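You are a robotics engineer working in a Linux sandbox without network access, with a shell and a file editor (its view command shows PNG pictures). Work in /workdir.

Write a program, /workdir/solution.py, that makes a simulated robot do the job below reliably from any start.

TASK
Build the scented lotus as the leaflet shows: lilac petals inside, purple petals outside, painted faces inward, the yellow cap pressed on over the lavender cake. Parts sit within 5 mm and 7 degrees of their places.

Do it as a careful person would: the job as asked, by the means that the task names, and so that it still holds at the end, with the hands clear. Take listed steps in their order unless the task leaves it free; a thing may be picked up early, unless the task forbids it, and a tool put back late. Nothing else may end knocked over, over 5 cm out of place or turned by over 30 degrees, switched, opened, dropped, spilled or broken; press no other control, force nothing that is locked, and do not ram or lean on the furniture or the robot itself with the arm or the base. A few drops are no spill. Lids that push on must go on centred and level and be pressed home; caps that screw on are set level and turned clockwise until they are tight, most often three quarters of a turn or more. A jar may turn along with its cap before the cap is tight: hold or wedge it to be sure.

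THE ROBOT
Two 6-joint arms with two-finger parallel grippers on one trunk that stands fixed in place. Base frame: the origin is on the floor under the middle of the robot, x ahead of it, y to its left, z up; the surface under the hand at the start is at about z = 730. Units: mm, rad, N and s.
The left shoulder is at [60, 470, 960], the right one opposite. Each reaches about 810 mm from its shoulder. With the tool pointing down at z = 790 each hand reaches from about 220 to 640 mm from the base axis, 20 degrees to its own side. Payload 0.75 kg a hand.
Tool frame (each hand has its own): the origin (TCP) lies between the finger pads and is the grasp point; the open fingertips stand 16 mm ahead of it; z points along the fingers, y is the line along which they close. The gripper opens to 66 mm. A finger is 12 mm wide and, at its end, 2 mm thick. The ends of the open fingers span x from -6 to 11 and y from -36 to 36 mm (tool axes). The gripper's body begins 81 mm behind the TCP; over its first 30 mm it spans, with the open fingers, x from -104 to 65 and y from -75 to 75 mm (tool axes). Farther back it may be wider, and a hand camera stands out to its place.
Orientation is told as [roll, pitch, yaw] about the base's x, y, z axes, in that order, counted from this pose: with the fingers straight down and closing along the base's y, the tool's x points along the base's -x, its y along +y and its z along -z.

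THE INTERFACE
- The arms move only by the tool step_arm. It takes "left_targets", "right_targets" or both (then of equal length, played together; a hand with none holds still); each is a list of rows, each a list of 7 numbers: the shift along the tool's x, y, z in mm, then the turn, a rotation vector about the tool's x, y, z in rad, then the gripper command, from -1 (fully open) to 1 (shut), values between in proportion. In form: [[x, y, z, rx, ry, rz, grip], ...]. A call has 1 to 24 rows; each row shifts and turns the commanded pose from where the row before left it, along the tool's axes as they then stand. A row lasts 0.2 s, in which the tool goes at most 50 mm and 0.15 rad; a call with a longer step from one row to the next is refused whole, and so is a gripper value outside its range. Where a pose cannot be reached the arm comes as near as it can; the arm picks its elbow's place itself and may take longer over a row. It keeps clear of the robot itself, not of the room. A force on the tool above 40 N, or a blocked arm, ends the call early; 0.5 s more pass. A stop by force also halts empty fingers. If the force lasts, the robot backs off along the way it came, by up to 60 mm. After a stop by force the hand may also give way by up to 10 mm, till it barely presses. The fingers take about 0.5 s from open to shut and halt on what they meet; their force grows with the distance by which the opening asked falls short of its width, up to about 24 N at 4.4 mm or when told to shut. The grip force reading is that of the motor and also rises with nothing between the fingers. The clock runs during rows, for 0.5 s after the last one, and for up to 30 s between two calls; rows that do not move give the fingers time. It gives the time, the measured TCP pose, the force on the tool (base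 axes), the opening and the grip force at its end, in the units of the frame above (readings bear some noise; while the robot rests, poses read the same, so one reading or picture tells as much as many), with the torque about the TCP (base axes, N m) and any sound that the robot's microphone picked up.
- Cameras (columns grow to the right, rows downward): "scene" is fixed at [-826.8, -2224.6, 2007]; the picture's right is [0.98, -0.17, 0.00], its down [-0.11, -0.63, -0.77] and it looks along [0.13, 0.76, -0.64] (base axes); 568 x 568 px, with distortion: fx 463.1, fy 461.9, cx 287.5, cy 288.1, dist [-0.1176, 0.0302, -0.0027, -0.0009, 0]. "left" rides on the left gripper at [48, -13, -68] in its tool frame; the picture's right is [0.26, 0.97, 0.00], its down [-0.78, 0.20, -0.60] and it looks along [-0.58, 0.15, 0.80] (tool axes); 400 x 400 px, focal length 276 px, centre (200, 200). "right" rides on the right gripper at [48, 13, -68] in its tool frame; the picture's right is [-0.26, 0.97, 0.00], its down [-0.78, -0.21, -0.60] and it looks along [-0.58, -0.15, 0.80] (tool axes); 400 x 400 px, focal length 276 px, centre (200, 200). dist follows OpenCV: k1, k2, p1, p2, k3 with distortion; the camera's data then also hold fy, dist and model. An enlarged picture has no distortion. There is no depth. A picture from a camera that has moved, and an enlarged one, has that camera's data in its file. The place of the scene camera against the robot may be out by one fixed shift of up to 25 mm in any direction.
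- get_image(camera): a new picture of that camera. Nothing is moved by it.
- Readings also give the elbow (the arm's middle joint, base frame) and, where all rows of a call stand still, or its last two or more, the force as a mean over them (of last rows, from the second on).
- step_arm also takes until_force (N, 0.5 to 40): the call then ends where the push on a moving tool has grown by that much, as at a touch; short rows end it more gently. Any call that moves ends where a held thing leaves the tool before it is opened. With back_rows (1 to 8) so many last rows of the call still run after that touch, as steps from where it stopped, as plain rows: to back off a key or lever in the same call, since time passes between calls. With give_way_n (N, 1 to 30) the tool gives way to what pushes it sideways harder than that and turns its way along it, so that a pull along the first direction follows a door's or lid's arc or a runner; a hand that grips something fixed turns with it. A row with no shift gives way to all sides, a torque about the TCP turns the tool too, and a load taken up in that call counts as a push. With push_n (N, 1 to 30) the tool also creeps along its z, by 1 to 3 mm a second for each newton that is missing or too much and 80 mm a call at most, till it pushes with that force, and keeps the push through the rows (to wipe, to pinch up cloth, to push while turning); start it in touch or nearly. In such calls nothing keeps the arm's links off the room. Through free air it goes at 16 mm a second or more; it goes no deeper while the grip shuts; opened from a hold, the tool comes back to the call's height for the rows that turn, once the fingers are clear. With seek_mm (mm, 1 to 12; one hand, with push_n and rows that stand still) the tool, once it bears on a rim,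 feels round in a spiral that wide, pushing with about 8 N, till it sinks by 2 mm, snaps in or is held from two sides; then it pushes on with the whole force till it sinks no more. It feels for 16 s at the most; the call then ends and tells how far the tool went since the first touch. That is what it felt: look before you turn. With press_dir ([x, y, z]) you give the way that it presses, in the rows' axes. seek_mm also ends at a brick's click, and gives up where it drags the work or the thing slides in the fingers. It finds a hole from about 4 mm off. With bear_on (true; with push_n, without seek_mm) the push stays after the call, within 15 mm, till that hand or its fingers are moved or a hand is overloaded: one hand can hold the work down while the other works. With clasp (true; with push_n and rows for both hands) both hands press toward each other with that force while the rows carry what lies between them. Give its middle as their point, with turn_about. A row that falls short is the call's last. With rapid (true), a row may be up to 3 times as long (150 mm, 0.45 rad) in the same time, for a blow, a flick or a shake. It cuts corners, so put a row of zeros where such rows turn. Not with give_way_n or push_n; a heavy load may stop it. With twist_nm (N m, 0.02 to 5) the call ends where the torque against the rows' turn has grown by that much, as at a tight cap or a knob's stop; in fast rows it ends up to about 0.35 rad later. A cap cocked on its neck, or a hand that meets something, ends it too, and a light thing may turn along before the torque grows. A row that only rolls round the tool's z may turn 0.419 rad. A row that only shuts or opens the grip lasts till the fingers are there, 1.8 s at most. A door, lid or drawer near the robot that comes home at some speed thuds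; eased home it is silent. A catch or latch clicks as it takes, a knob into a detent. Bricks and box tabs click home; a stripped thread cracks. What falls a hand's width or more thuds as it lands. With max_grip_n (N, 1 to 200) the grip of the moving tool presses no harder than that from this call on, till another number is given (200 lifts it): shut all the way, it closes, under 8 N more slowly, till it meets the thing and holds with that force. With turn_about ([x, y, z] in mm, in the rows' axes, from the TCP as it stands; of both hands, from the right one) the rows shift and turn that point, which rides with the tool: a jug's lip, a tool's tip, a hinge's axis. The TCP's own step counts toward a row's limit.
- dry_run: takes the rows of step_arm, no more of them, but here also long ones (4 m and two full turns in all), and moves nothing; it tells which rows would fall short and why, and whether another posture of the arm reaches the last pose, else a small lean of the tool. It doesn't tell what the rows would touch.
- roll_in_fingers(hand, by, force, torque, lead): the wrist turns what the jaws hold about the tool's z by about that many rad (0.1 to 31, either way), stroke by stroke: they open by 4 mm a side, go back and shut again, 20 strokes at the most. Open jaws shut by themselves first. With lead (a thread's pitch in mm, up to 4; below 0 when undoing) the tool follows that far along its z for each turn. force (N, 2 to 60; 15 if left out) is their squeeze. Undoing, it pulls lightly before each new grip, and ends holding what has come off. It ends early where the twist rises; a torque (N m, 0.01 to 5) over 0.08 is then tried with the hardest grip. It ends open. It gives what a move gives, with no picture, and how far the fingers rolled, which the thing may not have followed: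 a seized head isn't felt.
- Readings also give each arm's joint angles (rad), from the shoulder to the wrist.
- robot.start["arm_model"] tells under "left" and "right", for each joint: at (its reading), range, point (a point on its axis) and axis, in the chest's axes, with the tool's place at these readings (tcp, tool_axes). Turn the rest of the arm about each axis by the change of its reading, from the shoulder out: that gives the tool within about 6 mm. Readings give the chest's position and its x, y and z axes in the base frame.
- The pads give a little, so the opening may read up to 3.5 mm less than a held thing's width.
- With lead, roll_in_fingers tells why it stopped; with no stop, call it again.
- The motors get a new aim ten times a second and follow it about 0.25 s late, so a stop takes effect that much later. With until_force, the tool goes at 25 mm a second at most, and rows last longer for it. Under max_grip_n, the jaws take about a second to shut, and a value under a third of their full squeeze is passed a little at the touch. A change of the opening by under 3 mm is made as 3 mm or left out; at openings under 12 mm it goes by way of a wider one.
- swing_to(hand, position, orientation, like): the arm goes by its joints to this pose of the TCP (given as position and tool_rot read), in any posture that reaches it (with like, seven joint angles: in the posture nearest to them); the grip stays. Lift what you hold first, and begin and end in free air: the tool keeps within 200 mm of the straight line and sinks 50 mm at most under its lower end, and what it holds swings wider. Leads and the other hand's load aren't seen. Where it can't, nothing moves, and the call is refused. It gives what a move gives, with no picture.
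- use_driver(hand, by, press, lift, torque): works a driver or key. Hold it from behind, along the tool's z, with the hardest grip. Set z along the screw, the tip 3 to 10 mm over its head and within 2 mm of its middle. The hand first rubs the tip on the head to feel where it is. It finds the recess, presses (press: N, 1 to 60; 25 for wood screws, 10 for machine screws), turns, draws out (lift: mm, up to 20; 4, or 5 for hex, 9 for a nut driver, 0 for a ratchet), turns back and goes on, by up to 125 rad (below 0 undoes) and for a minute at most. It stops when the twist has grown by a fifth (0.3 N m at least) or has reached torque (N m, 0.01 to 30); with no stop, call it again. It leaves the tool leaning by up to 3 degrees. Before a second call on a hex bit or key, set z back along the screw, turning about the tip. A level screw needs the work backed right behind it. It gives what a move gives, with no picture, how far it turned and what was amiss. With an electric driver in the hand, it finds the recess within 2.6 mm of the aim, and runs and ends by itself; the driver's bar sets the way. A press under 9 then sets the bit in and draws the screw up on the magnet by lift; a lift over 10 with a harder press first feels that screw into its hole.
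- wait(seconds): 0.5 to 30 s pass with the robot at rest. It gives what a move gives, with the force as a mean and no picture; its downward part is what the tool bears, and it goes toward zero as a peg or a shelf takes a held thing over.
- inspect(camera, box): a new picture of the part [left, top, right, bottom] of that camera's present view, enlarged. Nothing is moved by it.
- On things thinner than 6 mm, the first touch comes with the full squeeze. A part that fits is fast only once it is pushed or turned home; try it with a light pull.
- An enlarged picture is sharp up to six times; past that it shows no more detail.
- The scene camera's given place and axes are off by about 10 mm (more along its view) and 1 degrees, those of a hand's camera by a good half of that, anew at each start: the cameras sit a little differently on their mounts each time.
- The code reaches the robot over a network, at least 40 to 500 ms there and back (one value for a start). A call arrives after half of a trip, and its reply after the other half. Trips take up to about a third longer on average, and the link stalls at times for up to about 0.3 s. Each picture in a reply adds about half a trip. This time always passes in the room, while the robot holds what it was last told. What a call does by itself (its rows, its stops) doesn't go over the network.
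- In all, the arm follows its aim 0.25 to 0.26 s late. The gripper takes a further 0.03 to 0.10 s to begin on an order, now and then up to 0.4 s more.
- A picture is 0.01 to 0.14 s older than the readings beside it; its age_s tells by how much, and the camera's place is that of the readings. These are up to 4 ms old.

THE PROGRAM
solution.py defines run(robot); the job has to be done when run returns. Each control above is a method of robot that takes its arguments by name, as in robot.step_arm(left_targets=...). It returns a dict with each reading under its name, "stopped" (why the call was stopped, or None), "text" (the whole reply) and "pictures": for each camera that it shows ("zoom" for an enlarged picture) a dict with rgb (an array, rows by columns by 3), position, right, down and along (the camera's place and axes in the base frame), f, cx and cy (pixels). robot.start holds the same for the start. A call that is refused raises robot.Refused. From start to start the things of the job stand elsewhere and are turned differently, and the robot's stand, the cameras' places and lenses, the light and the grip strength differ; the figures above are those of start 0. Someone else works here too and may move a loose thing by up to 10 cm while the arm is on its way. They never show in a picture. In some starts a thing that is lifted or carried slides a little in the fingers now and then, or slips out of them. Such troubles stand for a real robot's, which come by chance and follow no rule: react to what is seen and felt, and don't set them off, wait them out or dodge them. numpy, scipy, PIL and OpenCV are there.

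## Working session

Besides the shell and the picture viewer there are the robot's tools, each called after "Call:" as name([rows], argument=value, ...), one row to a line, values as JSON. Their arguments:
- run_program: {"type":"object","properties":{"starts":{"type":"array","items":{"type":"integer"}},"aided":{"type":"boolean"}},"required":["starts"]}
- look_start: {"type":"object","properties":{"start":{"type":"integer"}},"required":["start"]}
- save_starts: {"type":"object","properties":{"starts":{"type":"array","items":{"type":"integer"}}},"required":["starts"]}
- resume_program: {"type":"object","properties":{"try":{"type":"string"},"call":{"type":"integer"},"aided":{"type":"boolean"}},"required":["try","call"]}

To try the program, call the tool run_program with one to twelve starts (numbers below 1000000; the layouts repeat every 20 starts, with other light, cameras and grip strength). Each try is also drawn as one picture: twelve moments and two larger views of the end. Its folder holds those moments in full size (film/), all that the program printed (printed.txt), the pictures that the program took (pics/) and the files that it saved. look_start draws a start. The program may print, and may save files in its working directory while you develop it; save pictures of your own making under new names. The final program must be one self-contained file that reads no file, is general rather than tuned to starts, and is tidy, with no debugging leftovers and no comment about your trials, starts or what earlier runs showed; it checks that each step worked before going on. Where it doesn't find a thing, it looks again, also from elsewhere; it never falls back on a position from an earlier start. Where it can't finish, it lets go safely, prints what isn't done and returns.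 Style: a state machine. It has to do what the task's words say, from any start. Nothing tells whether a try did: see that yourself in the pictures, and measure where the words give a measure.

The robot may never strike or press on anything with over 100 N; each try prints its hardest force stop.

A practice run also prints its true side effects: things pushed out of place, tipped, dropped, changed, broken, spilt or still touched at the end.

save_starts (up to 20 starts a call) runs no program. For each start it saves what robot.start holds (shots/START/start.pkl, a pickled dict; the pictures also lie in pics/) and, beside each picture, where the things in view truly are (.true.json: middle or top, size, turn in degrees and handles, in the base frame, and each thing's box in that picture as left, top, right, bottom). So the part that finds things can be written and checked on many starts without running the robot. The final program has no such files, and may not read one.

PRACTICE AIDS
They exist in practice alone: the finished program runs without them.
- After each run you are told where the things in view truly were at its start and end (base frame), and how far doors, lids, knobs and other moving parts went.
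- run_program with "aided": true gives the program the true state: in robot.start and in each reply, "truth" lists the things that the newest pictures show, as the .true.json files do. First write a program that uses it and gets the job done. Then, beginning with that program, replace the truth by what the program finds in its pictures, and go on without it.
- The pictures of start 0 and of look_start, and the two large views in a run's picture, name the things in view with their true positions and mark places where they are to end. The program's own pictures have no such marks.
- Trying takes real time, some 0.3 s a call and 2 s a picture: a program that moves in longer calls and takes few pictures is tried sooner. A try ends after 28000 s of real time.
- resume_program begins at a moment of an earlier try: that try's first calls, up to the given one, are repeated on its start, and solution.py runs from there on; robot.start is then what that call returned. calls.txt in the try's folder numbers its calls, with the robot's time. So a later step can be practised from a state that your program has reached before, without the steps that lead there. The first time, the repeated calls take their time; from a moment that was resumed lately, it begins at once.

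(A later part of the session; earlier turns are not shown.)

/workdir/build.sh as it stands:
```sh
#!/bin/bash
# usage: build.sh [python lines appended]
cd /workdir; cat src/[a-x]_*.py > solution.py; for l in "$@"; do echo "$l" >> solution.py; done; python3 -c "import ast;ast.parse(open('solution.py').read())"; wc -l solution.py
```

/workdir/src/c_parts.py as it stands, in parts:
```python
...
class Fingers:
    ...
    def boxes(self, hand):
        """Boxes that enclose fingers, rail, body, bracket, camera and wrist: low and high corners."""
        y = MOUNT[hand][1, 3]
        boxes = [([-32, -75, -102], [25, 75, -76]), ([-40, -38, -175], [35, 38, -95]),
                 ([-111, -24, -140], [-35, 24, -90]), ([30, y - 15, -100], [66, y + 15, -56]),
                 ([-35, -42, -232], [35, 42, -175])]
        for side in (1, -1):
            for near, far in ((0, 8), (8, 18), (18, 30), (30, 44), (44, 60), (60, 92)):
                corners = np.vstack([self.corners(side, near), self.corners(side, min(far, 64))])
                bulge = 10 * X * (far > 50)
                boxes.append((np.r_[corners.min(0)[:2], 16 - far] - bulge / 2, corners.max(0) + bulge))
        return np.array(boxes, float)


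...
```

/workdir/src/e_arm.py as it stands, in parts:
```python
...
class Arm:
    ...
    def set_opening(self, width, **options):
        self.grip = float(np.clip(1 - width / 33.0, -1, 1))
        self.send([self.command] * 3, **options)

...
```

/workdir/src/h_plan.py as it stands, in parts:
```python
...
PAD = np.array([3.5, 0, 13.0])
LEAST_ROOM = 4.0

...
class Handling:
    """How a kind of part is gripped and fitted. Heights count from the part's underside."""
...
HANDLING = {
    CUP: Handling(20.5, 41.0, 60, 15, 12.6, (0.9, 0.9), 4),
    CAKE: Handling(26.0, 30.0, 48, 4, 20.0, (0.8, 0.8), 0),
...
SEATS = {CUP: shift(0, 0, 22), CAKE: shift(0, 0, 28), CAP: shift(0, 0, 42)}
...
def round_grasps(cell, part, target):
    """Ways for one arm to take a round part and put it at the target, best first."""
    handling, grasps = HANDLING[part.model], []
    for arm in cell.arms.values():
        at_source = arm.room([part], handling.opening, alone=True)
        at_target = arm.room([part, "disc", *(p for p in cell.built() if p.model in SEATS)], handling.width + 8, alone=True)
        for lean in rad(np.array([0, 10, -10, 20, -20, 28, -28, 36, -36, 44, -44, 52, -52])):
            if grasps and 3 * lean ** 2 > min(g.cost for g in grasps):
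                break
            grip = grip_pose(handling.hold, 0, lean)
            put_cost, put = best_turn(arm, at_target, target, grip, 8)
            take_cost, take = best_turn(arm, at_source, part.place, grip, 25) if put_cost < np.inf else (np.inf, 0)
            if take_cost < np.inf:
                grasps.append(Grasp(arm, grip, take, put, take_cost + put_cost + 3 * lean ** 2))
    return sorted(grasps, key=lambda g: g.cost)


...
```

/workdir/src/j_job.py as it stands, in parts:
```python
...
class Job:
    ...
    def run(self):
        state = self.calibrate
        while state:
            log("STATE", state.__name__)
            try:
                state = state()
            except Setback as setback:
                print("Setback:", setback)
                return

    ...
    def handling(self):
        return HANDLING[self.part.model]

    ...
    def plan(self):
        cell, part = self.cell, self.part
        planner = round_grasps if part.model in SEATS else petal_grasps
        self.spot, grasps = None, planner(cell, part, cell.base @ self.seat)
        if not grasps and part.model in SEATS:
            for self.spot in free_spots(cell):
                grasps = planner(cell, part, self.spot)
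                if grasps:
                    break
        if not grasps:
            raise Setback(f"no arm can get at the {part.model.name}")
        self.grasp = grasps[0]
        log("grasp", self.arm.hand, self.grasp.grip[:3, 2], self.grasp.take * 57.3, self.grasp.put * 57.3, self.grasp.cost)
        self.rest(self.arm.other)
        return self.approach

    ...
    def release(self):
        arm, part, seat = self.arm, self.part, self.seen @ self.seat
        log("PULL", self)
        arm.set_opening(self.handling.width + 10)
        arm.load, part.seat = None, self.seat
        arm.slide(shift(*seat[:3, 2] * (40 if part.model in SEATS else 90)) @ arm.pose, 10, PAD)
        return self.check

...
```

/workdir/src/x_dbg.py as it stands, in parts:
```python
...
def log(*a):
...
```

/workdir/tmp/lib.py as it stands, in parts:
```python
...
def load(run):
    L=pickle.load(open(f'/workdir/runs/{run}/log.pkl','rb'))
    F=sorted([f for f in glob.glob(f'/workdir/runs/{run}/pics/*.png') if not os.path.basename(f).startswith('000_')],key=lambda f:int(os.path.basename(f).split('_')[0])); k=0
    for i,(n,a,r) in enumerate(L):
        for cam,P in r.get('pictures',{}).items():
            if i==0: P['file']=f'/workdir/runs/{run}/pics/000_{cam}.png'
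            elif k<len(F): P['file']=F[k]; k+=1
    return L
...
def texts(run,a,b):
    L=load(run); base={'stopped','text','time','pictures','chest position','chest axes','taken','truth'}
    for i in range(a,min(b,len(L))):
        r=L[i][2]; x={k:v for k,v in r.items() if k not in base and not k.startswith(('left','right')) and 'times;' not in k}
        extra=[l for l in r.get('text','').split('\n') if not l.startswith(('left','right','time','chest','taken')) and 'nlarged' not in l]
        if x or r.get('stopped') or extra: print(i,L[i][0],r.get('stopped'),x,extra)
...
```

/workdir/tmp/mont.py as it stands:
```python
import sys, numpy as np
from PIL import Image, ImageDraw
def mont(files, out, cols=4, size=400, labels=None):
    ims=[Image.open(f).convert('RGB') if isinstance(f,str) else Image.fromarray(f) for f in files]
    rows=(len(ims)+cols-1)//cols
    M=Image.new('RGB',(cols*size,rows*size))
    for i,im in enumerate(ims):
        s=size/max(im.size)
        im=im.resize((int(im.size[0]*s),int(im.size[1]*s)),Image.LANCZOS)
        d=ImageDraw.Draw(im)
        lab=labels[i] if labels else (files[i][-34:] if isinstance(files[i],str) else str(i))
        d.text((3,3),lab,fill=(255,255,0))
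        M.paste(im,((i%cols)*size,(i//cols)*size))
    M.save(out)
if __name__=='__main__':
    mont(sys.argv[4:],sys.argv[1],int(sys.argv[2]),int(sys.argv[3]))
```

```bash
cd /workdir; grep -v "==" runs/012_start1/trace.txt | tail -22; grep -c grip runs/012_start6/trace.txt; tail -12 runs/012_start6/trace.txt; python3 - <<'E'
exec(open('/workdir/tmp/lib.py').read())
texts('012_start1',40,160); texts('012_start6',40,1600)
L=load('012_start1')
for i in range(126,135): r=L[i][2]; print(i,L[i][0],r.get('left_position'),r.get('left_grip_width'),r.get('left_grasp_force'),r.get('left_wrist_force'),len(L[i][1].get('left_targets',[])))
L=load('012_start6')
for i in range(1578,1586): r=L[i][2]; print(i,L[i][0],r.get('left_position'),r.get('left_grip_width'),r.get('left_grasp_force'),r.get('left_wrist_force'),len(L[i][1].get('left_targets',[])))
E
grep grip runs/012_start6/trace.txt | awk '{printf "%s ",$3}'
```

```text
40 parts (sce [312. 343. 739.] 0) (lav [347. 223. 740.] 0) (yel [ 464. -128.  741.] 0) (lil [422. 331. 744.] -1) (lil [303. 260. 745.] -3) (lil [364. 294. 744.] -2) (lil [544. 405. 743.] 3) (lil [482. 369. 744.] -1) (pur [ 368. -228.  745.] -2) (pur [ 426. -266.  746.] 2) (pur [ 546. -345.  751.] 2) (pur [ 485. -302.  748.] 2) (pur [ 301. -190.  746.] -15)
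40 grasp left [-0.2  0.  -1. ] 100.01 190.01 1.23
44 loose 0.85 298 [-0.6 -1.6 -0.6 -0.1 -0.1 -0. ]
50 grip 40.10 12.70
58 grasp left [ 0.  0. -1.] 180.01 310.02 0.23
61 loose 0.84 300 [ 2.3 -1.7 -1.4  0.2 -0.5  0. ]
63 grip 41.10 12.80
70 grasp left [ 0.  0. -1.] 310.02 180.01 0.23
73 loose 0.84 300 [-0.4  1.8 -1.5 -0.  -0.1 -0. ]
78 grip 40.80 16.50
85 grasp left [ 0.  0. -1.] 180.01 310.02 0.23
88 loose 0.84 294 [ 1.1 -1.8 -1.6  0.2 -0.4  0. ]
91 grip 40.10 12.80
98 grasp left [ 0.  0. -1.] 310.02 180.01 0.23
101 loose 0.83 292 [ 1.7 -1.9 -1.4 -0.1 -0.1  0. ]
103 grip 40.10 16.00
110 grasp left [ 0.  0. -1.] 180.01 310.02 0.23
113 loose 0.84 291 [ 2.7 -3.  -1.5  0.2 -0.2 -0. ]
118 grip 40.10 12.80
125 grasp left [ 0.  0. -1.] 310.02 180.01 0.23
128 loose 0.83 285 [ 1.3 -0.5 -1.3 -0.  -0.   0. ]
131 grip 40.10 12.80
115
1561 grasp left [ 0.3  0.  -0.9] 270.02 300.02 0.61
1561 == approach scent cup t=2974
1564 loose 0.81 255 [-4.8 -3.1 -1.7  0.2  0.   0. ]
1564 == take scent cup t=2978
1570 grip 41.20 12.90
1571 == set_down scent cup t=2991
1576 == plan scent cup t=3001
1576 grasp left [ 0.3  0.  -0.9] 310.02 260.02 0.64
1576 == approach scent cup t=3001
1579 loose 0.83 257 [ 1.7 -0.8 -1.7  0.2  0.1  0. ]
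1579 == take scent cup t=3005
1583 grip 40.00 12.70
133 step_arm stopped in row 15 (left hand): the held thing left the tool; the commanded pose is now the measured one {'heard': 'thud', 'stopped in row 15 (left hand)': 'the held thing left the tool; the commanded pose is now the measured one'} ['heard: thud', 'stopped in row 15 (left hand): the held thing left the tool; the commanded pose is now the measured one']
1584 step_arm stopped in row 6 (left hand): the held thing left the tool; the commanded pose is now the measured one {'stopped in row 6 (left hand)': 'the held thing left the tool; the commanded pose is now the measured one'} ['stopped in row 6 (left hand): the held thing left the tool; the commanded pose is now the measured one']
126 step_arm [338.3, 101.9, 823.6] 59.8 0.1 [-0.6, -0.4, -4.8] 3
127 step_arm [335.0, 105.1, 816.8] 59.8 0.1 [0.5, -1.3, 2.1] 6
128 get_image None None None None 0
129 step_arm [336.1, 107.6, 768.4] 59.8 0.1 [-3.2, 3.3, 2.7] 7
130 step_arm [337.5, 104.5, 772.9] 59.8 0.1 [6.2, -6.3, -3.1] 4
131 step_arm [336.9, 103.8, 773.5] 40.1 12.8 [4.2, -4.0, 0.3] 9
132 step_arm [338.1, 101.4, 806.6] 40.1 12.3 [-0.1, 0.0, -4.8] 9
133 step_arm [335.6, 16.6, 909.9] 0.0 0.1 [-2.1, 4.8, -1.7] 24
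134 swing_to [335.5, 16.7, 910.0] 0.0 25.9 [0.9, -2.4, 0.5] 0
1578 step_arm [420.1, -34.4, 820.9] 60.2 0.1 [7.7, -11.2, -2.8] 7
1579 get_image None None None None 0
1580 step_arm [429.0, -49.1, 774.3] 60.2 0.0 [-8.2, 10.6, 1.7] 8
1581 step_arm [431.8, -49.0, 775.1] 60.2 0.1 [-6.5, 12.3, 1.7] 4
1582 step_arm [429.8, -50.2, 774.0] 60.2 0.1 [-0.4, 0.5, 0.3] 4
1583 step_arm [430.3, -49.6, 773.7] 40.0 12.7 [-0.5, 2.3, 3.5] 9
1584 step_arm [431.1, -51.0, 810.0] 1.1 0.1 [0.0, 0.5, -0.3] 9
1585 swing_to [432.2, -51.4, 814.9] 0.0 25.7 [-6.5, 10.7, 1.0] 0
40.90 41.20 40.00 40.90 41.20 40.00 40.90 41.20 40.00 40.90 41.20 38.10 40.90 41.20 40.00 39.80 40.90 40.90 40.00 40.60 41.20 40.00 41.20 41.20 40.00 40.00 40.90 37.00 40.60 41.20 40.60 40.90 41.20 40.00 41.20 40.90 40.00 40.90 40.90 39.50 40.90 40.90 40.00 39.80 41.20 40.90 40.00 41.20 40.90 40.00 40.90 41.20 36.70 41.20 41.20 39.80 41.20 39.80 40.90 40.90 40.00 36.40 40.90 41.20 40.30 41.20 40.00 40.60 41.20 40.30 40.30 41.20 40.00 41.20 39.80 40.90 41.20 40.00 40.90 40.90 40.00 41.20 40.90 40.00 40.90 40.90 40.00 41.20 40.60 40.90 40.30 40.00 37.20 40.90 40.00 40.90 40.90 39.80 41.20 39.80 40.90 40.90 40.00 40.90 40.90 40.30 40.00 41.20 40.00 40.90 40.90 40.00 40.90 41.20 40.00 
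```

```bash
cd /workdir && python3 - <<'E'
s=open('src/c_parts.py').read()
s=s.replace("((0, 8), (8, 18), (18, 30), (30, 44), (44, 60), (60, 92))","((0, 4), (4, 9), (9, 15), (15, 22), (22, 32), (32, 45), (45, 60), (60, 92))")
open('src/c_parts.py','w').write(s)
s=open('src/h_plan.py').read()
s=s.replace("Handling(20.5, 41.0,","Handling(21.5, 41.0,")
s=s.replace("handling.width + 8, alone=True)","handling.width + 4, alone=True)")
s=s.replace("LEAST_ROOM = 4.0","LEAST_ROOM = 3.0")
open('src/h_plan.py','w').write(s)
s=open('src/j_job.py').read()
s=s.replace('''                grasps = planner(cell, part, self.spot)
                if grasps:
                    break
''','''                place, part.place = part.place, self.spot
                onward = planner(cell, part, cell.base @ self.seat)
                part.place = place
                grasps = onward and planner(cell, part, self.spot)
                if grasps:
                    break
''')
s=s.replace("arm.set_opening(self.handling.width + 10)","arm.set_opening(self.handling.width + (6 if part.model in SEATS else 10))")
s=s.replace('''            log("STATE", state.__name__)
''','''            log("STATE", state.__name__)
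            self.setbacks += 1
            if self.setbacks > 220:
                return
''')
open('src/j_job.py','w').write(s)
E
python3 tmp/plan1.py; ./build.sh "PULL=True"
```

```text
0 | l lean -10 take 350 put 270 cost 0.8 room 24 | l lean -10 take 330 put 310 cost 0.1 room 28 | r lean  20 take 310 put 250 cost 1.4 room 14 | 3.6
1 | l lean -20 take 280 put 290 cost 1.9 room 22 | l lean -28 take 110 put 280 cost 1.2 room 20 | r lean -20 take 350 put  60 cost 1.3 room 14 | 4.3
2 | l lean  10 take 340 put 180 cost 0.8 room 23 | l lean -10 take 340 put 320 cost 0.1 room 24 | l lean -36 take 330 put   0 cost 3.2 room 10 | 3.3
3 | l lean  10 take 300 put 180 cost 0.8 room 23 | l lean  10 take 320 put 180 cost 0.2 room 28 | r lean -20 take   0 put  60 cost 1.3 room 14 | 3.0
4 | l lean -20 take 260 put 290 cost 1.4 room 19 | l lean -10 take 330 put 310 cost 0.1 room 28 | r lean -20 take 190 put  60 cost 1.3 room 14 | 3.6
5 | l lean  -0 take  10 put 270 cost 1.4 room 13 | l lean  -0 take 330 put 320 cost 0.0 room 29 | l lean  28 take 100 put 180 cost 2.1 room 13 | 3.3
6 | l lean -28 take 110 put 290 cost 3.0 room 21 | l lean -28 take 320 put 320 cost 0.8 room 27 | l lean -28 take 260 put 300 cost 2.0 room 14 | 1.5
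7 | l lean -10 take 140 put   0 cost 1.0 room 22 | l lean  10 take 220 put  40 cost 0.3 room 26 | r lean  28 take 110 put 250 cost 4.1 room  6 | 3.1
8 | l lean  10 take 120 put 180 cost 2.0 room 17 | l lean -10 take 190 put 310 cost 1.4 room 14 | l lean -10 take 300 put 300 cost 0.8 room 15 | 4.2
9 | l lean -20 take 260 put 290 cost 1.2 room 23 | l lean -20 take 210 put 320 cost 0.5 room 24 | r lean -28 take 290 put  60 cost 2.1 room 14 | 2.2
10 | l lean -28 take 120 put   0 cost 1.9 room 22 | l lean -10 take 300 put 310 cost 0.1 room 24 | r lean -20 take  20 put  60 cost 1.2 room 14 | 3.2
11 | l lean  10 take 310 put 180 cost 0.8 room 23 | l lean  20 take 310 put 200 cost 0.9 room 18 | r lean  36 take 130 put 240 cost 5.6 room  9 | 3.1
12 | l lean -20 take 280 put 290 cost 1.2 room 23 | l lean -10 take 330 put 310 cost 0.1 room 28 | r lean  20 take  40 put 250 cost 1.3 room 14 | 3.4
13 | l lean -10 take 330 put 270 cost 0.8 room 24 | l lean -10 take 300 put 310 cost 0.1 room 28 | r lean  20 take  40 put 250 cost 1.3 room 14 | 3.7
14 | l lean -28 take 100 put 290 cost 3.4 room 13 | NONE [0, 0] | r lean -36 take 350 put  40 cost 3.4 room 13 | 4.2
15 | l lean  10 take 240 put 180 cost 1.0 room 23 | l lean -28 take 300 put 280 cost 1.3 room 20 | r lean -20 take 330 put  60 cost 1.3 room 14 | 4.0
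16 | r lean -20 take 270 put  70 cost 1.6 room 17 | l lean -10 take 340 put 310 cost 0.1 room 28 | r lean -20 take 110 put  60 cost 1.4 room 14 | 3.0
17 | l lean  -0 take 150 put 270 cost 1.0 room 18 | l lean -20 take 120 put 320 cost 1.2 room 16 | l lean  -0 take 270 put 330 cost 0.6 room 16 | 3.4
18 | l lean -20 take 250 put 290 cost 1.2 room 23 | l lean  10 take 280 put 180 cost 0.3 room 28 | r lean  20 take  50 put 250 cost 1.3 room 14 | 3.4
19 | l lean -10 take 330 put 270 cost 0.8 room 24 | l lean  10 take 320 put 180 cost 0.2 room 28 | r lean -20 take   0 put  60 cost 1.3 room 14 | 3.2
1746 solution.py
```

Call:
run_program(starts=[1,6,0])

```text
start 1: the program ran to its end; ended at 121 s after 52 calls; force stops 0; side effects: none; picture: runs/013_start1/film.png
truly, at the start (base frame, mm): scent cup middle [314.0, 340.0, 752.0], turned -128.0 degrees; lavender cake middle [349.0, 220.0, 754.0], turned -21.0 degrees; lilac petal middle [308.0, 255.0, 810.0], turned -90.0 degrees; lilac petal middle [368.0, 292.0, 810.0], turned -90.0 degrees; lilac petal middle [428.0, 329.0, 810.0], turned -90.0 degrees; lilac petal middle [488.0, 366.0, 810.0], turned -90.0 degrees; lilac petal middle [548.0, 403.0, 810.0], turned -90.0 degrees; purple petal middle [301.0, -195.0, 825.0], turned -90.0 degrees; purple petal middle [361.0, -232.0, 825.0], turned -90.0 degrees; purple petal middle [421.0, -269.0, 825.0], turned -90.0 degrees; purple petal middle [481.0, -306.0, 825.0], turned -90.0 degrees; purple petal middle [541.0, -343.0, 825.0], turned -90.0 degrees; flower heart cap middle [465.0, -132.0, 754.0], turned -61.0 degrees; grey craft board middle [430.0, 30.0, 744.0], turned -90.0 degrees; lotus base middle [465.0, 30.0, 764.0], turned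 -90.0 degrees
truly, at the end (base frame, mm): scent cup middle [343.0, 348.0, 752.0], turned -124.0 degrees; lavender cake middle [349.0, 220.0, 754.0], turned -21.0 degrees; lilac petal middle [308.0, 255.0, 810.0], turned -90.0 degrees; lilac petal middle [368.0, 292.0, 810.0], turned -90.0 degrees; purple petal middle [300.0, -195.0, 825.0], turned -90.0 degrees; purple petal middle [360.0, -232.0, 825.0], turned -90.0 degrees; purple petal middle [420.0, -269.0, 825.0], turned -90.0 degrees; purple petal middle [480.0, -306.0, 825.0], turned -90.0 degrees; purple petal middle [540.0, -343.0, 825.0], turned -90.0 degrees; flower heart cap middle [465.0, -132.0, 754.0], turned -61.0 degrees; grey craft board middle [430.0, 30.0, 744.0], turned -90.0 degrees; lotus base middle [465.0, 30.0, 764.0], turned -90.0 degrees
Setback: the left arm was stopped: stopped in row 7 (left hand): the held thing left the tool; the commanded pose is now the measured one
last: 50 == carry scent cup t=117 built 0

start 6: the program ran to its end; ended at 304 s after 183 calls; force stops 0; side effects: none; picture: runs/013_start6/film.png
truly, at the start (base frame, mm): scent cup middle [518.0, 260.0, 752.0], turned -35.0 degrees; lavender cake middle [654.0, 215.0, 754.0], turned -48.0 degrees; lilac petal middle [408.0, 255.0, 810.0], turned -90.0 degrees; lilac petal middle [468.0, 292.0, 810.0], turned -90.0 degrees; lilac petal middle [528.0, 329.0, 810.0], turned -90.0 degrees; lilac petal middle [588.0, 366.0, 810.0], turned -90.0 degrees; lilac petal middle [648.0, 403.0, 810.0], turned -90.0 degrees; purple petal middle [401.0, -195.0, 825.0], turned -90.0 degrees; purple petal middle [461.0, -232.0, 825.0], turned -90.0 degrees; purple petal middle [521.0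, -269.0, 825.0], turned -90.0 degrees; purple petal middle [581.0, -306.0, 825.0], turned -90.0 degrees; purple petal middle [641.0, -343.0, 825.0], turned -90.0 degrees; flower heart cap middle [562.0, 186.0, 754.0], turned -30.0 degrees; grey craft board middle [530.0, 30.0, 744.0], turned -90.0 degrees; lotus base middle [565.0, 30.0, 764.0], turned -90.0 degrees
truly, at the end (base frame, mm): scent cup middle [582.0, 45.0, 776.0], turned 91.0 degrees; lilac petal middle [582.0, 100.0, 833.0], turned 0.0 degrees; lilac petal middle [470.0, 292.0, 810.0], turned -90.0 degrees; purple petal middle [398.0, -195.0, 825.0], turned -90.0 degrees; purple petal middle [458.0, -232.0, 825.0], turned -90.0 degrees; purple petal middle [518.0, -269.0, 825.0], turned -90.0 degrees; purple petal middle [578.0, -306.0, 825.0], turned -90.0 degrees; purple petal middle [638.0, -343.0, 825.0], turned -90.0 degrees; flower heart cap middle [582.0, 45.0, 798.0], turned -43.0 degrees; lotus base middle [582.0, 45.0, 764.0], turned -144.0 degrees; grey craft board middle [530.0, 30.0, 744.0], turned -90.0 degrees; scented lotus leaflet middle [851.0, 144.0, 863.0], turned -83.0 degrees
Setback: the base is not where it was
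last: 183 base left 0.26 453 [ 5.3  2.5 -4.3  0.1 -0.2  5.2] built 4

start 0: the program ran to its end; ended at 301 s after 173 calls; force stops 0; side effects: none; picture: runs/013_start0/film.png
truly, at the start (base frame, mm): scent cup middle [455.0, 189.0, 752.0], turned 164.0 degrees; lavender cake middle [514.0, 219.0, 754.0], turned 73.0 degrees; lilac petal middle [308.0, 255.0, 810.0], turned -90.0 degrees; lilac petal middle [368.0, 292.0, 810.0], turned -90.0 degrees; lilac petal middle [428.0, 329.0, 810.0], turned -90.0 degrees; lilac petal middle [488.0, 366.0, 810.0], turned -90.0 degrees; lilac petal middle [548.0, 403.0, 810.0], turned -90.0 degrees; purple petal middle [301.0, -195.0, 825.0], turned -90.0 degrees; purple petal middle [361.0, -232.0, 825.0], turned -90.0 degrees; purple petal middle [421.0, -269.0, 825.0], turned -90.0 degrees; purple petal middle [481.0, -306.0, 825.0], turned -90.0 degrees; purple petal middle [541.0, -343.0, 825.0], turned -90.0 degrees; flower heart cap middle [329.0, -321.0, 754.0], turned -47.0 degrees; lotus base middle [465.0, 30.0, 764.0], turned -90.0 degrees; grey craft board middle [430.0, 30.0, 744.0], turned -90.0 degrees
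truly, at the end (base frame, mm): scent cup middle [442.0, 43.0, 776.0], turned 94.0 degrees; lilac petal middle [411.0, 88.0, 833.0], turned 34.0 degrees; lilac petal middle [369.0, 292.0, 810.0], turned -90.0 degrees; lilac petal middle [429.0, 329.0, 810.0], turned -90.0 degrees; lilac petal middle [489.0, 366.0, 810.0], turned -90.0 degrees; lilac petal middle [549.0, 403.0, 810.0], turned -90.0 degrees; purple petal middle [298.0, -195.0, 825.0], turned -90.0 degrees; purple petal middle [358.0, -232.0, 825.0], turned -90.0 degrees; purple petal middle [418.0, -269.0, 825.0], turned -90.0 degrees; purple petal middle [478.0, -306.0, 825.0], turned -90.0 degrees; purple petal middle [538.0, -343.0, 825.0], turned -90.0 degrees; flower heart cap middle [442.0, 43.0, 798.0], turned -128.0 degrees; lotus base middle [442.0, 43.0, 764.0], turned -110.0 degrees; grey craft board middle [430.0, 30.0, 744.0], turned -90.0 degrees; scented lotus leaflet middle [731.0, 67.0, 863.0], turned -87.0 degrees
Setback: the right arm was stopped: stopped in row 16 (right hand): the held thing left the tool; the commanded pose is now the measured one
last: 171 socket grip 29.90 built 4
```

```bash
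cd /workdir; tail -8 runs/013_start1/trace.txt; echo; sed -n '/plan yellow/,$p' runs/013_start6/trace.txt; echo;  sed -n '/plan lilac/,$p' runs/013_start0/trace.txt; python3 - <<'E'
exec(open('/workdir/tmp/lib.py').read())
texts('013_start1',40,160); texts('013_start6',40,1600);texts('013_start0',40,1600)
E
```

```text
40 == choose  t=91
40 == plan scent cup t=91
40 grasp left [-0.2  0.  -1. ] 100.01 180.01 1.87
40 == approach scent cup t=91
44 loose 0.85 299 [ 0.3 -0.3 -1.3 -0.2 -0.4 -0. ]
44 == take scent cup t=103
49 grip 40.10 12.40
50 == carry scent cup t=117

102 == plan yellow cap t=184
102 grasp left [ 0.5  0.  -0.9] 260.02 300.02 1.92
102 == approach yellow cap t=184
105 loose 0.81 119 [ 1.1 -0.4 -0.7 -0.5 -0.1 -0. ]
105 == take yellow cap t=190
107 grip 45.60 19.10
108 == carry yellow cap t=198
109 == align yellow cap t=202
111 held 0 0 0.77 182 [-1.2  0.  -1.   0.1 -0.7 -0. ]
111 base left 0.77 500 [-0.1 -0.5 -0.6  0.1  0.1  0.1]
111 offset [ 0.9  2.8 22.1] [-0.4  0.4] -60.08
118 held 0 0 0.78 182 [-0.   0.  -0.   0.1 -0.1 -0. ]
118 base left 0.75 443 [ 0.3 -0.1 -0.4  0.1  0.2  0.1]
118 offset [-0.9  0.3  9.2] [0.1 0.3] -59.75
122 == insert yellow cap t=215
123 push 0.00 [-0.4 -0.2  3.6] [-10.3   8.5   4.5] 45.60 None
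124 push 0.00 [ 1.  -1.1  3. ] [ 1.3 -2.1  7.2] 45.60 None
125 push 4.00 [ 1.8 -1.1  2.7] [ 3.  -2.4 11.7] 45.60 None
126 push 8.00 [ 0.8 -1.6  2. ] [ 0.9  0.8 13.1] 45.60 snap
127 relaxed [ 1.5 -1.1  2.8]
127 == release yellow cap t=222
129 == check yellow cap t=225
132 base left 0.76 694 [ 0.5  0.   0.3 -0.  -0.1 -0.1]
132 placed 0.84 186 [ 0.5 -0.6  2.4 -0.7 -0.3  0. ]
132 == choose yellow cap t=227
132 == plan lilac petal t=227
132 grasp left [ 0. -0. -1.] 0.00 0.00 0.65
132 == approach lilac petal t=227
135 loose 0.73 143 [-2.  -1.2  0.9 -1.7  1.9  5.5]
135 == take lilac petal t=234
137 grip 2.80 33.40
138 == carry lilac petal t=241
140 == align lilac petal t=248
142 held 0 0 0.70 216 [ 0.6  0.4  6.1  0.1 -0.  -0. ]
142 base left 0.74 648 [-1.3 -1.2  0.   0.  -0.1  0. ]
142 offset [ 1.5 -2.7 30.1] [-0.4  0. ] 0.27
149 held 0 0 0.71 217 [-0.3  0.1  1.2 -0.1 -0.2  0.3]
149 base left 0.73 589 [-0.1  0.5 -0.5 -0.   0.1  0. ]
149 offset [-0.   0.1 24.1] [-0.1  0.4] -0.66
152 == insert lilac petal t=260
153 push 0.00 [ 1.8 -0.1 19.5] [ 0.1 -0.8  1.6] 2.80 None
154 push 0.00 [-2.9 -0.6 16.2] [15.6 -2.2  6.4] 2.80 None
155 push 0.00 [-1.  -0.2  9.7] [-6.  -0.5  0.9] 2.80 None
156 push 0.00 [-1.5 -1.   3.3] [14.4 -2.6  4.5] 2.80 None
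157 push 0.00 [ 0.5 -1.1 -3.6] [13.9 -2.1  6.7] 2.80 None
158 push 0.00 [-1.  -0.4 -3.8] [19.8 -2.6  6.6] 2.80 None
159 push 4.00 [-1.   0.1 -2.7] [-16.3   1.4  -1.5] 2.80 None
160 push 8.00 [-0.5  0.  -4.2] [ 6.3 -1.1 13.1] 2.80 None
161 push 8.00 [-1.  -1.  -3.2] [-15.5   0.5   1.7] 2.80 None
162 push 12.00 [ 0.3 -0.6 -3.1] [-13.7  -0.1   3.4] 2.80 None
163 relaxed [ 0.5 -0.1 -2.8]
163 == release lilac petal t=274
164 pulled [-0.2 -0.6  1.2] [-11.2   0.5  -4.2]
166 held 0 0 0.63 212 [-2.2  0.9  1.  -0.7 -1.6  0.6]
166 base left 0.71 448 [ 0.4 -0.4 -0.1  0.   0.1 -0. ]
166 pulled, seen [ 1.3 -2.9 -0.1]
170 == check lilac petal t=284
173 base left 0.69 1174 [-0.   0.3  0.3 -0.  -0.1 -0. ]
173 placed 0.66 178 [ 1.   0.5 -6.2  2.4  1.9  2.9]
173 == choose lilac petal t=285
173 == turn_base lilac petal t=285
173 stroke left 5 [ 0.4 -0.  -0.9] [-0.9  0.  -0.4] -71.97 3.10
176 base left 0.71 429 [-0.7 -0.1 -1.3 -0.   0.2  0. ]
178 socket grip 30.00
183 base left 0.26 453 [ 5.3  2.5 -4.3  0.1 -0.2  5.2]

126 == plan lilac petal t=219
126 grasp left [ 0. -0. -1.] 0.00 0.00 0.35
127 == approach lilac petal t=224
130 loose 0.73 158 [ 1.5 -2.4  2.1 -1.  -0.3  2.7]
130 == take lilac petal t=232
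133 grip 2.90 23.90
134 == carry lilac petal t=241
136 == align lilac petal t=248
138 held 0 0 0.76 218 [ 1.3  0.4  0.6 -0.3 -0.3  0. ]
138 base left 0.73 694 [-0.7 -2.  -0.2 -0.  -0.1 -0.2]
138 offset [ 2.1 -3.  37.2] [-0.4  0.5] 0.09
144 held 0 0 0.75 224 [-0.6  0.1  2.7  0.4  0.3 -0.2]
144 base left 0.72 704 [ 0.1  1.  -1.3 -0.1  0.1  0.2]
144 offset [-0.4 -0.1 24.7] [ 0.6 -0.4] -0.08
145 == insert lilac petal t=256
146 push 0.00 [-5.9  1.1 22.5] [ 0.5 -0.   2.7] 2.90 None
147 push 0.00 [ 0.3 -1.5 15.6] [-4.1  1.3  1.4] 2.90 None
148 push 0.00 [ 0.1 -0.4  8.8] [ 8.8 -2.3  2.2] 2.90 None
149 push 0.00 [-0.6  0.1  2.3] [ 9.5 -2.6  4.2] 2.90 None
150 push 0.00 [-1.1 -0.2 -1.4] [ 9.9 -1.5  6.6] 2.90 None
151 push 0.00 [-1.3 -0.2 -1.7] [13.2 -4.6  8.4] 2.90 None
152 push 4.00 [-1.8  0.  -1.7] [-1.1 -1.9 16.2] 3.20 None
153 push 8.00 [-3.1  0.2 -0.9] [-3.6 -0.3 19.7] 3.20 None
154 push 12.00 [-0.4  0.7 -1.8] [-2.6  0.6 20.5] 2.90 None
155 relaxed [-0.4  0.7 -1.8]
155 == release lilac petal t=271
156 pulled [-0.4 -0.5  2.7] [-1.6  0.8 -5.7]
158 held 0 0 0.65 218 [-2.9  1.3  2.9 -0.9 -1.8  0.6]
158 base left 0.75 571 [-0.4 -0.9 -1.1 -0.1  0.1 -0.2]
158 pulled, seen [ 1.3 -4.1 -0.4]
162 == check lilac petal t=281
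165 base left 0.69 1168 [ 0.8 -0.   0.5 -0.2 -0.   0.1]
165 placed 0.62 156 [1.  0.2 0.8 1.6 1.  1.3]
165 == choose lilac petal t=282
165 == turn_base lilac petal t=282
165 stroke right 7 [ 0.1  0.2 -1. ] [-0.3 -0.9 -0.2] -71.97 2.83
169 base right 0.75 558 [ 1.2  0.3 -0.7 -0.   0.1 -0.1]
171 socket grip 29.90
51 step_arm stopped in row 7 (left hand): the held thing left the tool; the commanded pose is now the measured one {'stopped in row 7 (left hand)': 'the held thing left the tool; the commanded pose is now the measured one'} ['stopped in row 7 (left hand): the held thing left the tool; the commanded pose is now the measured one']
53 inspect None {} ['1.87 times; it has an f, cx and cy of its own']
60 inspect None {} ['1.88 times; it has an f, cx and cy of its own']
75 inspect None {} ['1.30 times; it has an f, cx and cy of its own']
86 inspect None {} ['1.88 times; it has an f, cx and cy of its own']
92 inspect None {} ['1.85 times; it has an f, cx and cy of its own']
102 inspect None {} ['1.39 times; it has an f, cx and cy of its own']
111 inspect None {} ['1.83 times; it has an f, cx and cy of its own']
118 inspect None {} ['1.83 times; it has an f, cx and cy of its own']
126 step_arm None {'heard': 'snap'} ['heard: snap']
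132 inspect None {} ['1.27 times; it has an f, cx and cy of its own']
142 inspect None {} ['2.61 times; it has an f, cx and cy of its own']
149 inspect None {} ['2.70 times; it has an f, cx and cy of its own']
166 inspect None {} ['2.72 times; it has an f, cx and cy of its own']
173 inspect None {} ['2.47 times; it has an f, cx and cy of its own']
48 inspect None {} ['1.97 times; it has an f, cx and cy of its own']
52 inspect None {} ['1.98 times; it has an f, cx and cy of its own']
67 inspect None {} ['1.33 times; it has an f, cx and cy of its own']
79 inspect None {} ['2.03 times; it has an f, cx and cy of its own']
86 inspect None {} ['2.04 times; it has an f, cx and cy of its own']
97 inspect None {} ['1.49 times; it has an f, cx and cy of its own']
112 inspect None {} ['2.00 times; it has an f, cx and cy of its own']
117 inspect None {} ['1.98 times; it has an f, cx and cy of its own']
120 step_arm None {'heard': 'snap'} ['heard: snap']
126 inspect None {} ['1.37 times; it has an f, cx and cy of its own']
138 inspect None {} ['2.60 times; it has an f, cx and cy of its own']
144 inspect None {} ['2.60 times; it has an f, cx and cy of its own']
158 inspect None {} ['2.65 times; it has an f, cx and cy of its own']
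165 inspect None {} ['2.31 times; it has an f, cx and cy of its own']
172 step_arm stopped in row 16 (right hand): the held thing left the tool; the commanded pose is now the measured one {'stopped in row 16 (right hand)': 'the held thing left the tool; the commanded pose is now the measured one'} ['stopped in row 16 (right hand): the held thing left the tool; the commanded pose is now the measured one']
```

```bash
cd /workdir && python3 - <<'E'
exec(open('/workdir/tmp/lib.py').read())
for run,a,b in (('013_start6',174,184),('013_start0',166,174)):
    L=load(run)
    for i in range(a,b):
        r=L[i][2]; h='left' if '6' in run[-1] else 'right'
        print(i,L[i][0],r.get(h+'_position'),r.get(h+'_grip_width'),r.get(h+'_grasp_force'),r.get(h+'_wrist_force'),r.get(h+'_torque'),len(L[i][1].get(h+'_targets',[])))
L=load('013_start6'); L0=load('013_start0')
f=lambda L,i:list(L[i][2]['pictures'].values())[0]['file']
mont([f(L,i) for i in (148,149,172,173,176,183)]+[f(L0,169),f(L0,165)],'tmp/m.png',4,400)
E
```

```text
174 step_arm [511.7, 72.9, 938.6] 45.9 0.0 [4.6, -4.7, -1.3] [0.02, 0.03, 0.01] 3
175 step_arm [474.6, 22.7, 832.8] 45.9 0.0 [-6.9, 9.2, 1.2] [0.17, 0.16, 0.09] 17
176 get_image None None None None None 0
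177 step_arm [487.5, 21.6, 794.7] 45.9 0.1 [-8.1, 9.9, 2.9] [0.17, 0.12, 0.07] 7
178 step_arm [487.9, 21.2, 794.8] 30.0 33.2 [-12.1, 14.4, 3.1] [-0.21, -0.27, -0.15] 3
179 step_arm [534.0, 96.3, 791.3] 32.8 33.3 [-11.5, 7.4, 2.1] [0.14, -0.64, 0.61] 24
180 step_arm [537.4, 97.1, 791.6] 32.8 32.6 [-13.4, 7.8, 2.9] [0.16, -0.55, 0.61] 2
181 step_arm [538.4, 96.7, 790.8] 45.6 0.0 [-7.6, 5.7, 1.9] [-0.05, -0.12, 0.06] 3
182 step_arm [535.0, 112.3, 829.8] 45.6 0.1 [8.9, -7.0, -2.9] [-0.13, -0.16, 0.11] 6
183 get_image None None None None None 0
166 step_arm [269.7, -333.7, 1090.8] 65.5 0.1 [0.7, 0.5, 1.3] [-0.01, 0.0, -0.01] 0
167 step_arm [269.7, -333.7, 1090.9] 45.7 0.0 [0.7, -0.2, -0.9] [0.06, -0.07, 0.03] 3
168 step_arm [438.2, -47.4, 829.8] 45.7 0.0 [-8.0, -8.0, 1.9] [-0.13, 0.1, 0.05] 18
169 get_image None None None None None 0
170 step_arm [443.2, -37.5, 791.1] 45.7 0.0 [-7.8, -8.4, 1.2] [-0.13, 0.07, 0.02] 8
171 step_arm [443.1, -37.0, 791.1] 29.9 24.1 [-11.8, -12.2, 3.5] [-0.08, -0.47, -0.17] 3
172 step_arm [405.0, -3.7, 792.7] 0.0 18.7 [-0.6, -0.2, 0.1] [0.0, -0.06, 0.02] 24
173 swing_to [405.3, -3.3, 792.8] 0.0 18.9 [3.1, 5.8, 0.2] [-0.11, 0.12, -0.02] 0
```

View /workdir/tmp/m.png

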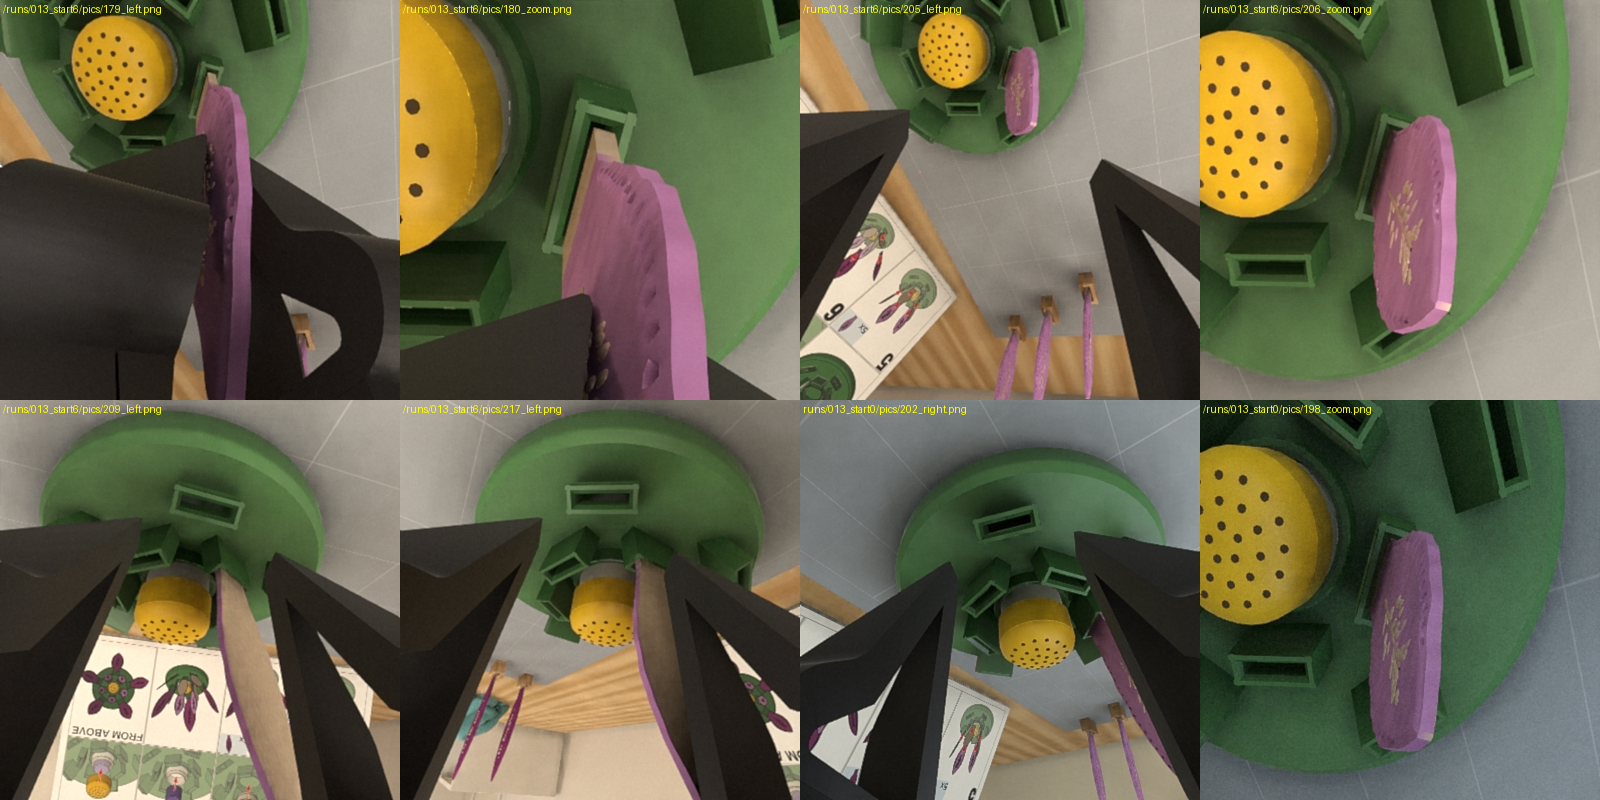

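```bash
cd /workdir; ls; ls src tmp; wc -l src/*; cat build.sh
```

```text
build.sh
dev
pics
runs
shots
solution.py
src
start0
tmp
src:
a_geo.py
b_vis.py
c_parts.py
d_rig.py
e_arm.py
f_cell.py
g_find.py
h_plan.py
i_sense.py
j_job.py
x_dbg.py

tmp:
V.pkl
ba.py
cal.py
d1.py
d2.py
fing.py
fing2.py
fing3.py
fit.pkl
fit.py
fit2.pkl
fit2.py
fr.py
lib.py
m.png
m2.png
mont.py
o1.py
o_left.png
o_right.png
paint.py
pet.py
plan1.py
plan2.py
r1.py
r2.py
t.py
v0.png
v1.png
v10.png
v2.png
v3.png
v4.png
v5.png
v6.png
v7.png
v8.png
v9.png
  153 src/a_geo.py
  169 src/b_vis.py
  178 src/c_parts.py
   90 src/d_rig.py
  278 src/e_arm.py
  137 src/f_cell.py
   99 src/g_find.py
  159 src/h_plan.py
   89 src/i_sense.py
  320 src/j_job.py
   73 src/x_dbg.py
 1745 total
#!/bin/bash
# usage: build.sh [python lines appended]
cd /workdir; cat src/[a-x]_*.py > solution.py; for l in "$@"; do echo "$l" >> solution.py; done; python3 -c "import ast;ast.parse(open('solution.py').read())"; wc -l solution.py
```

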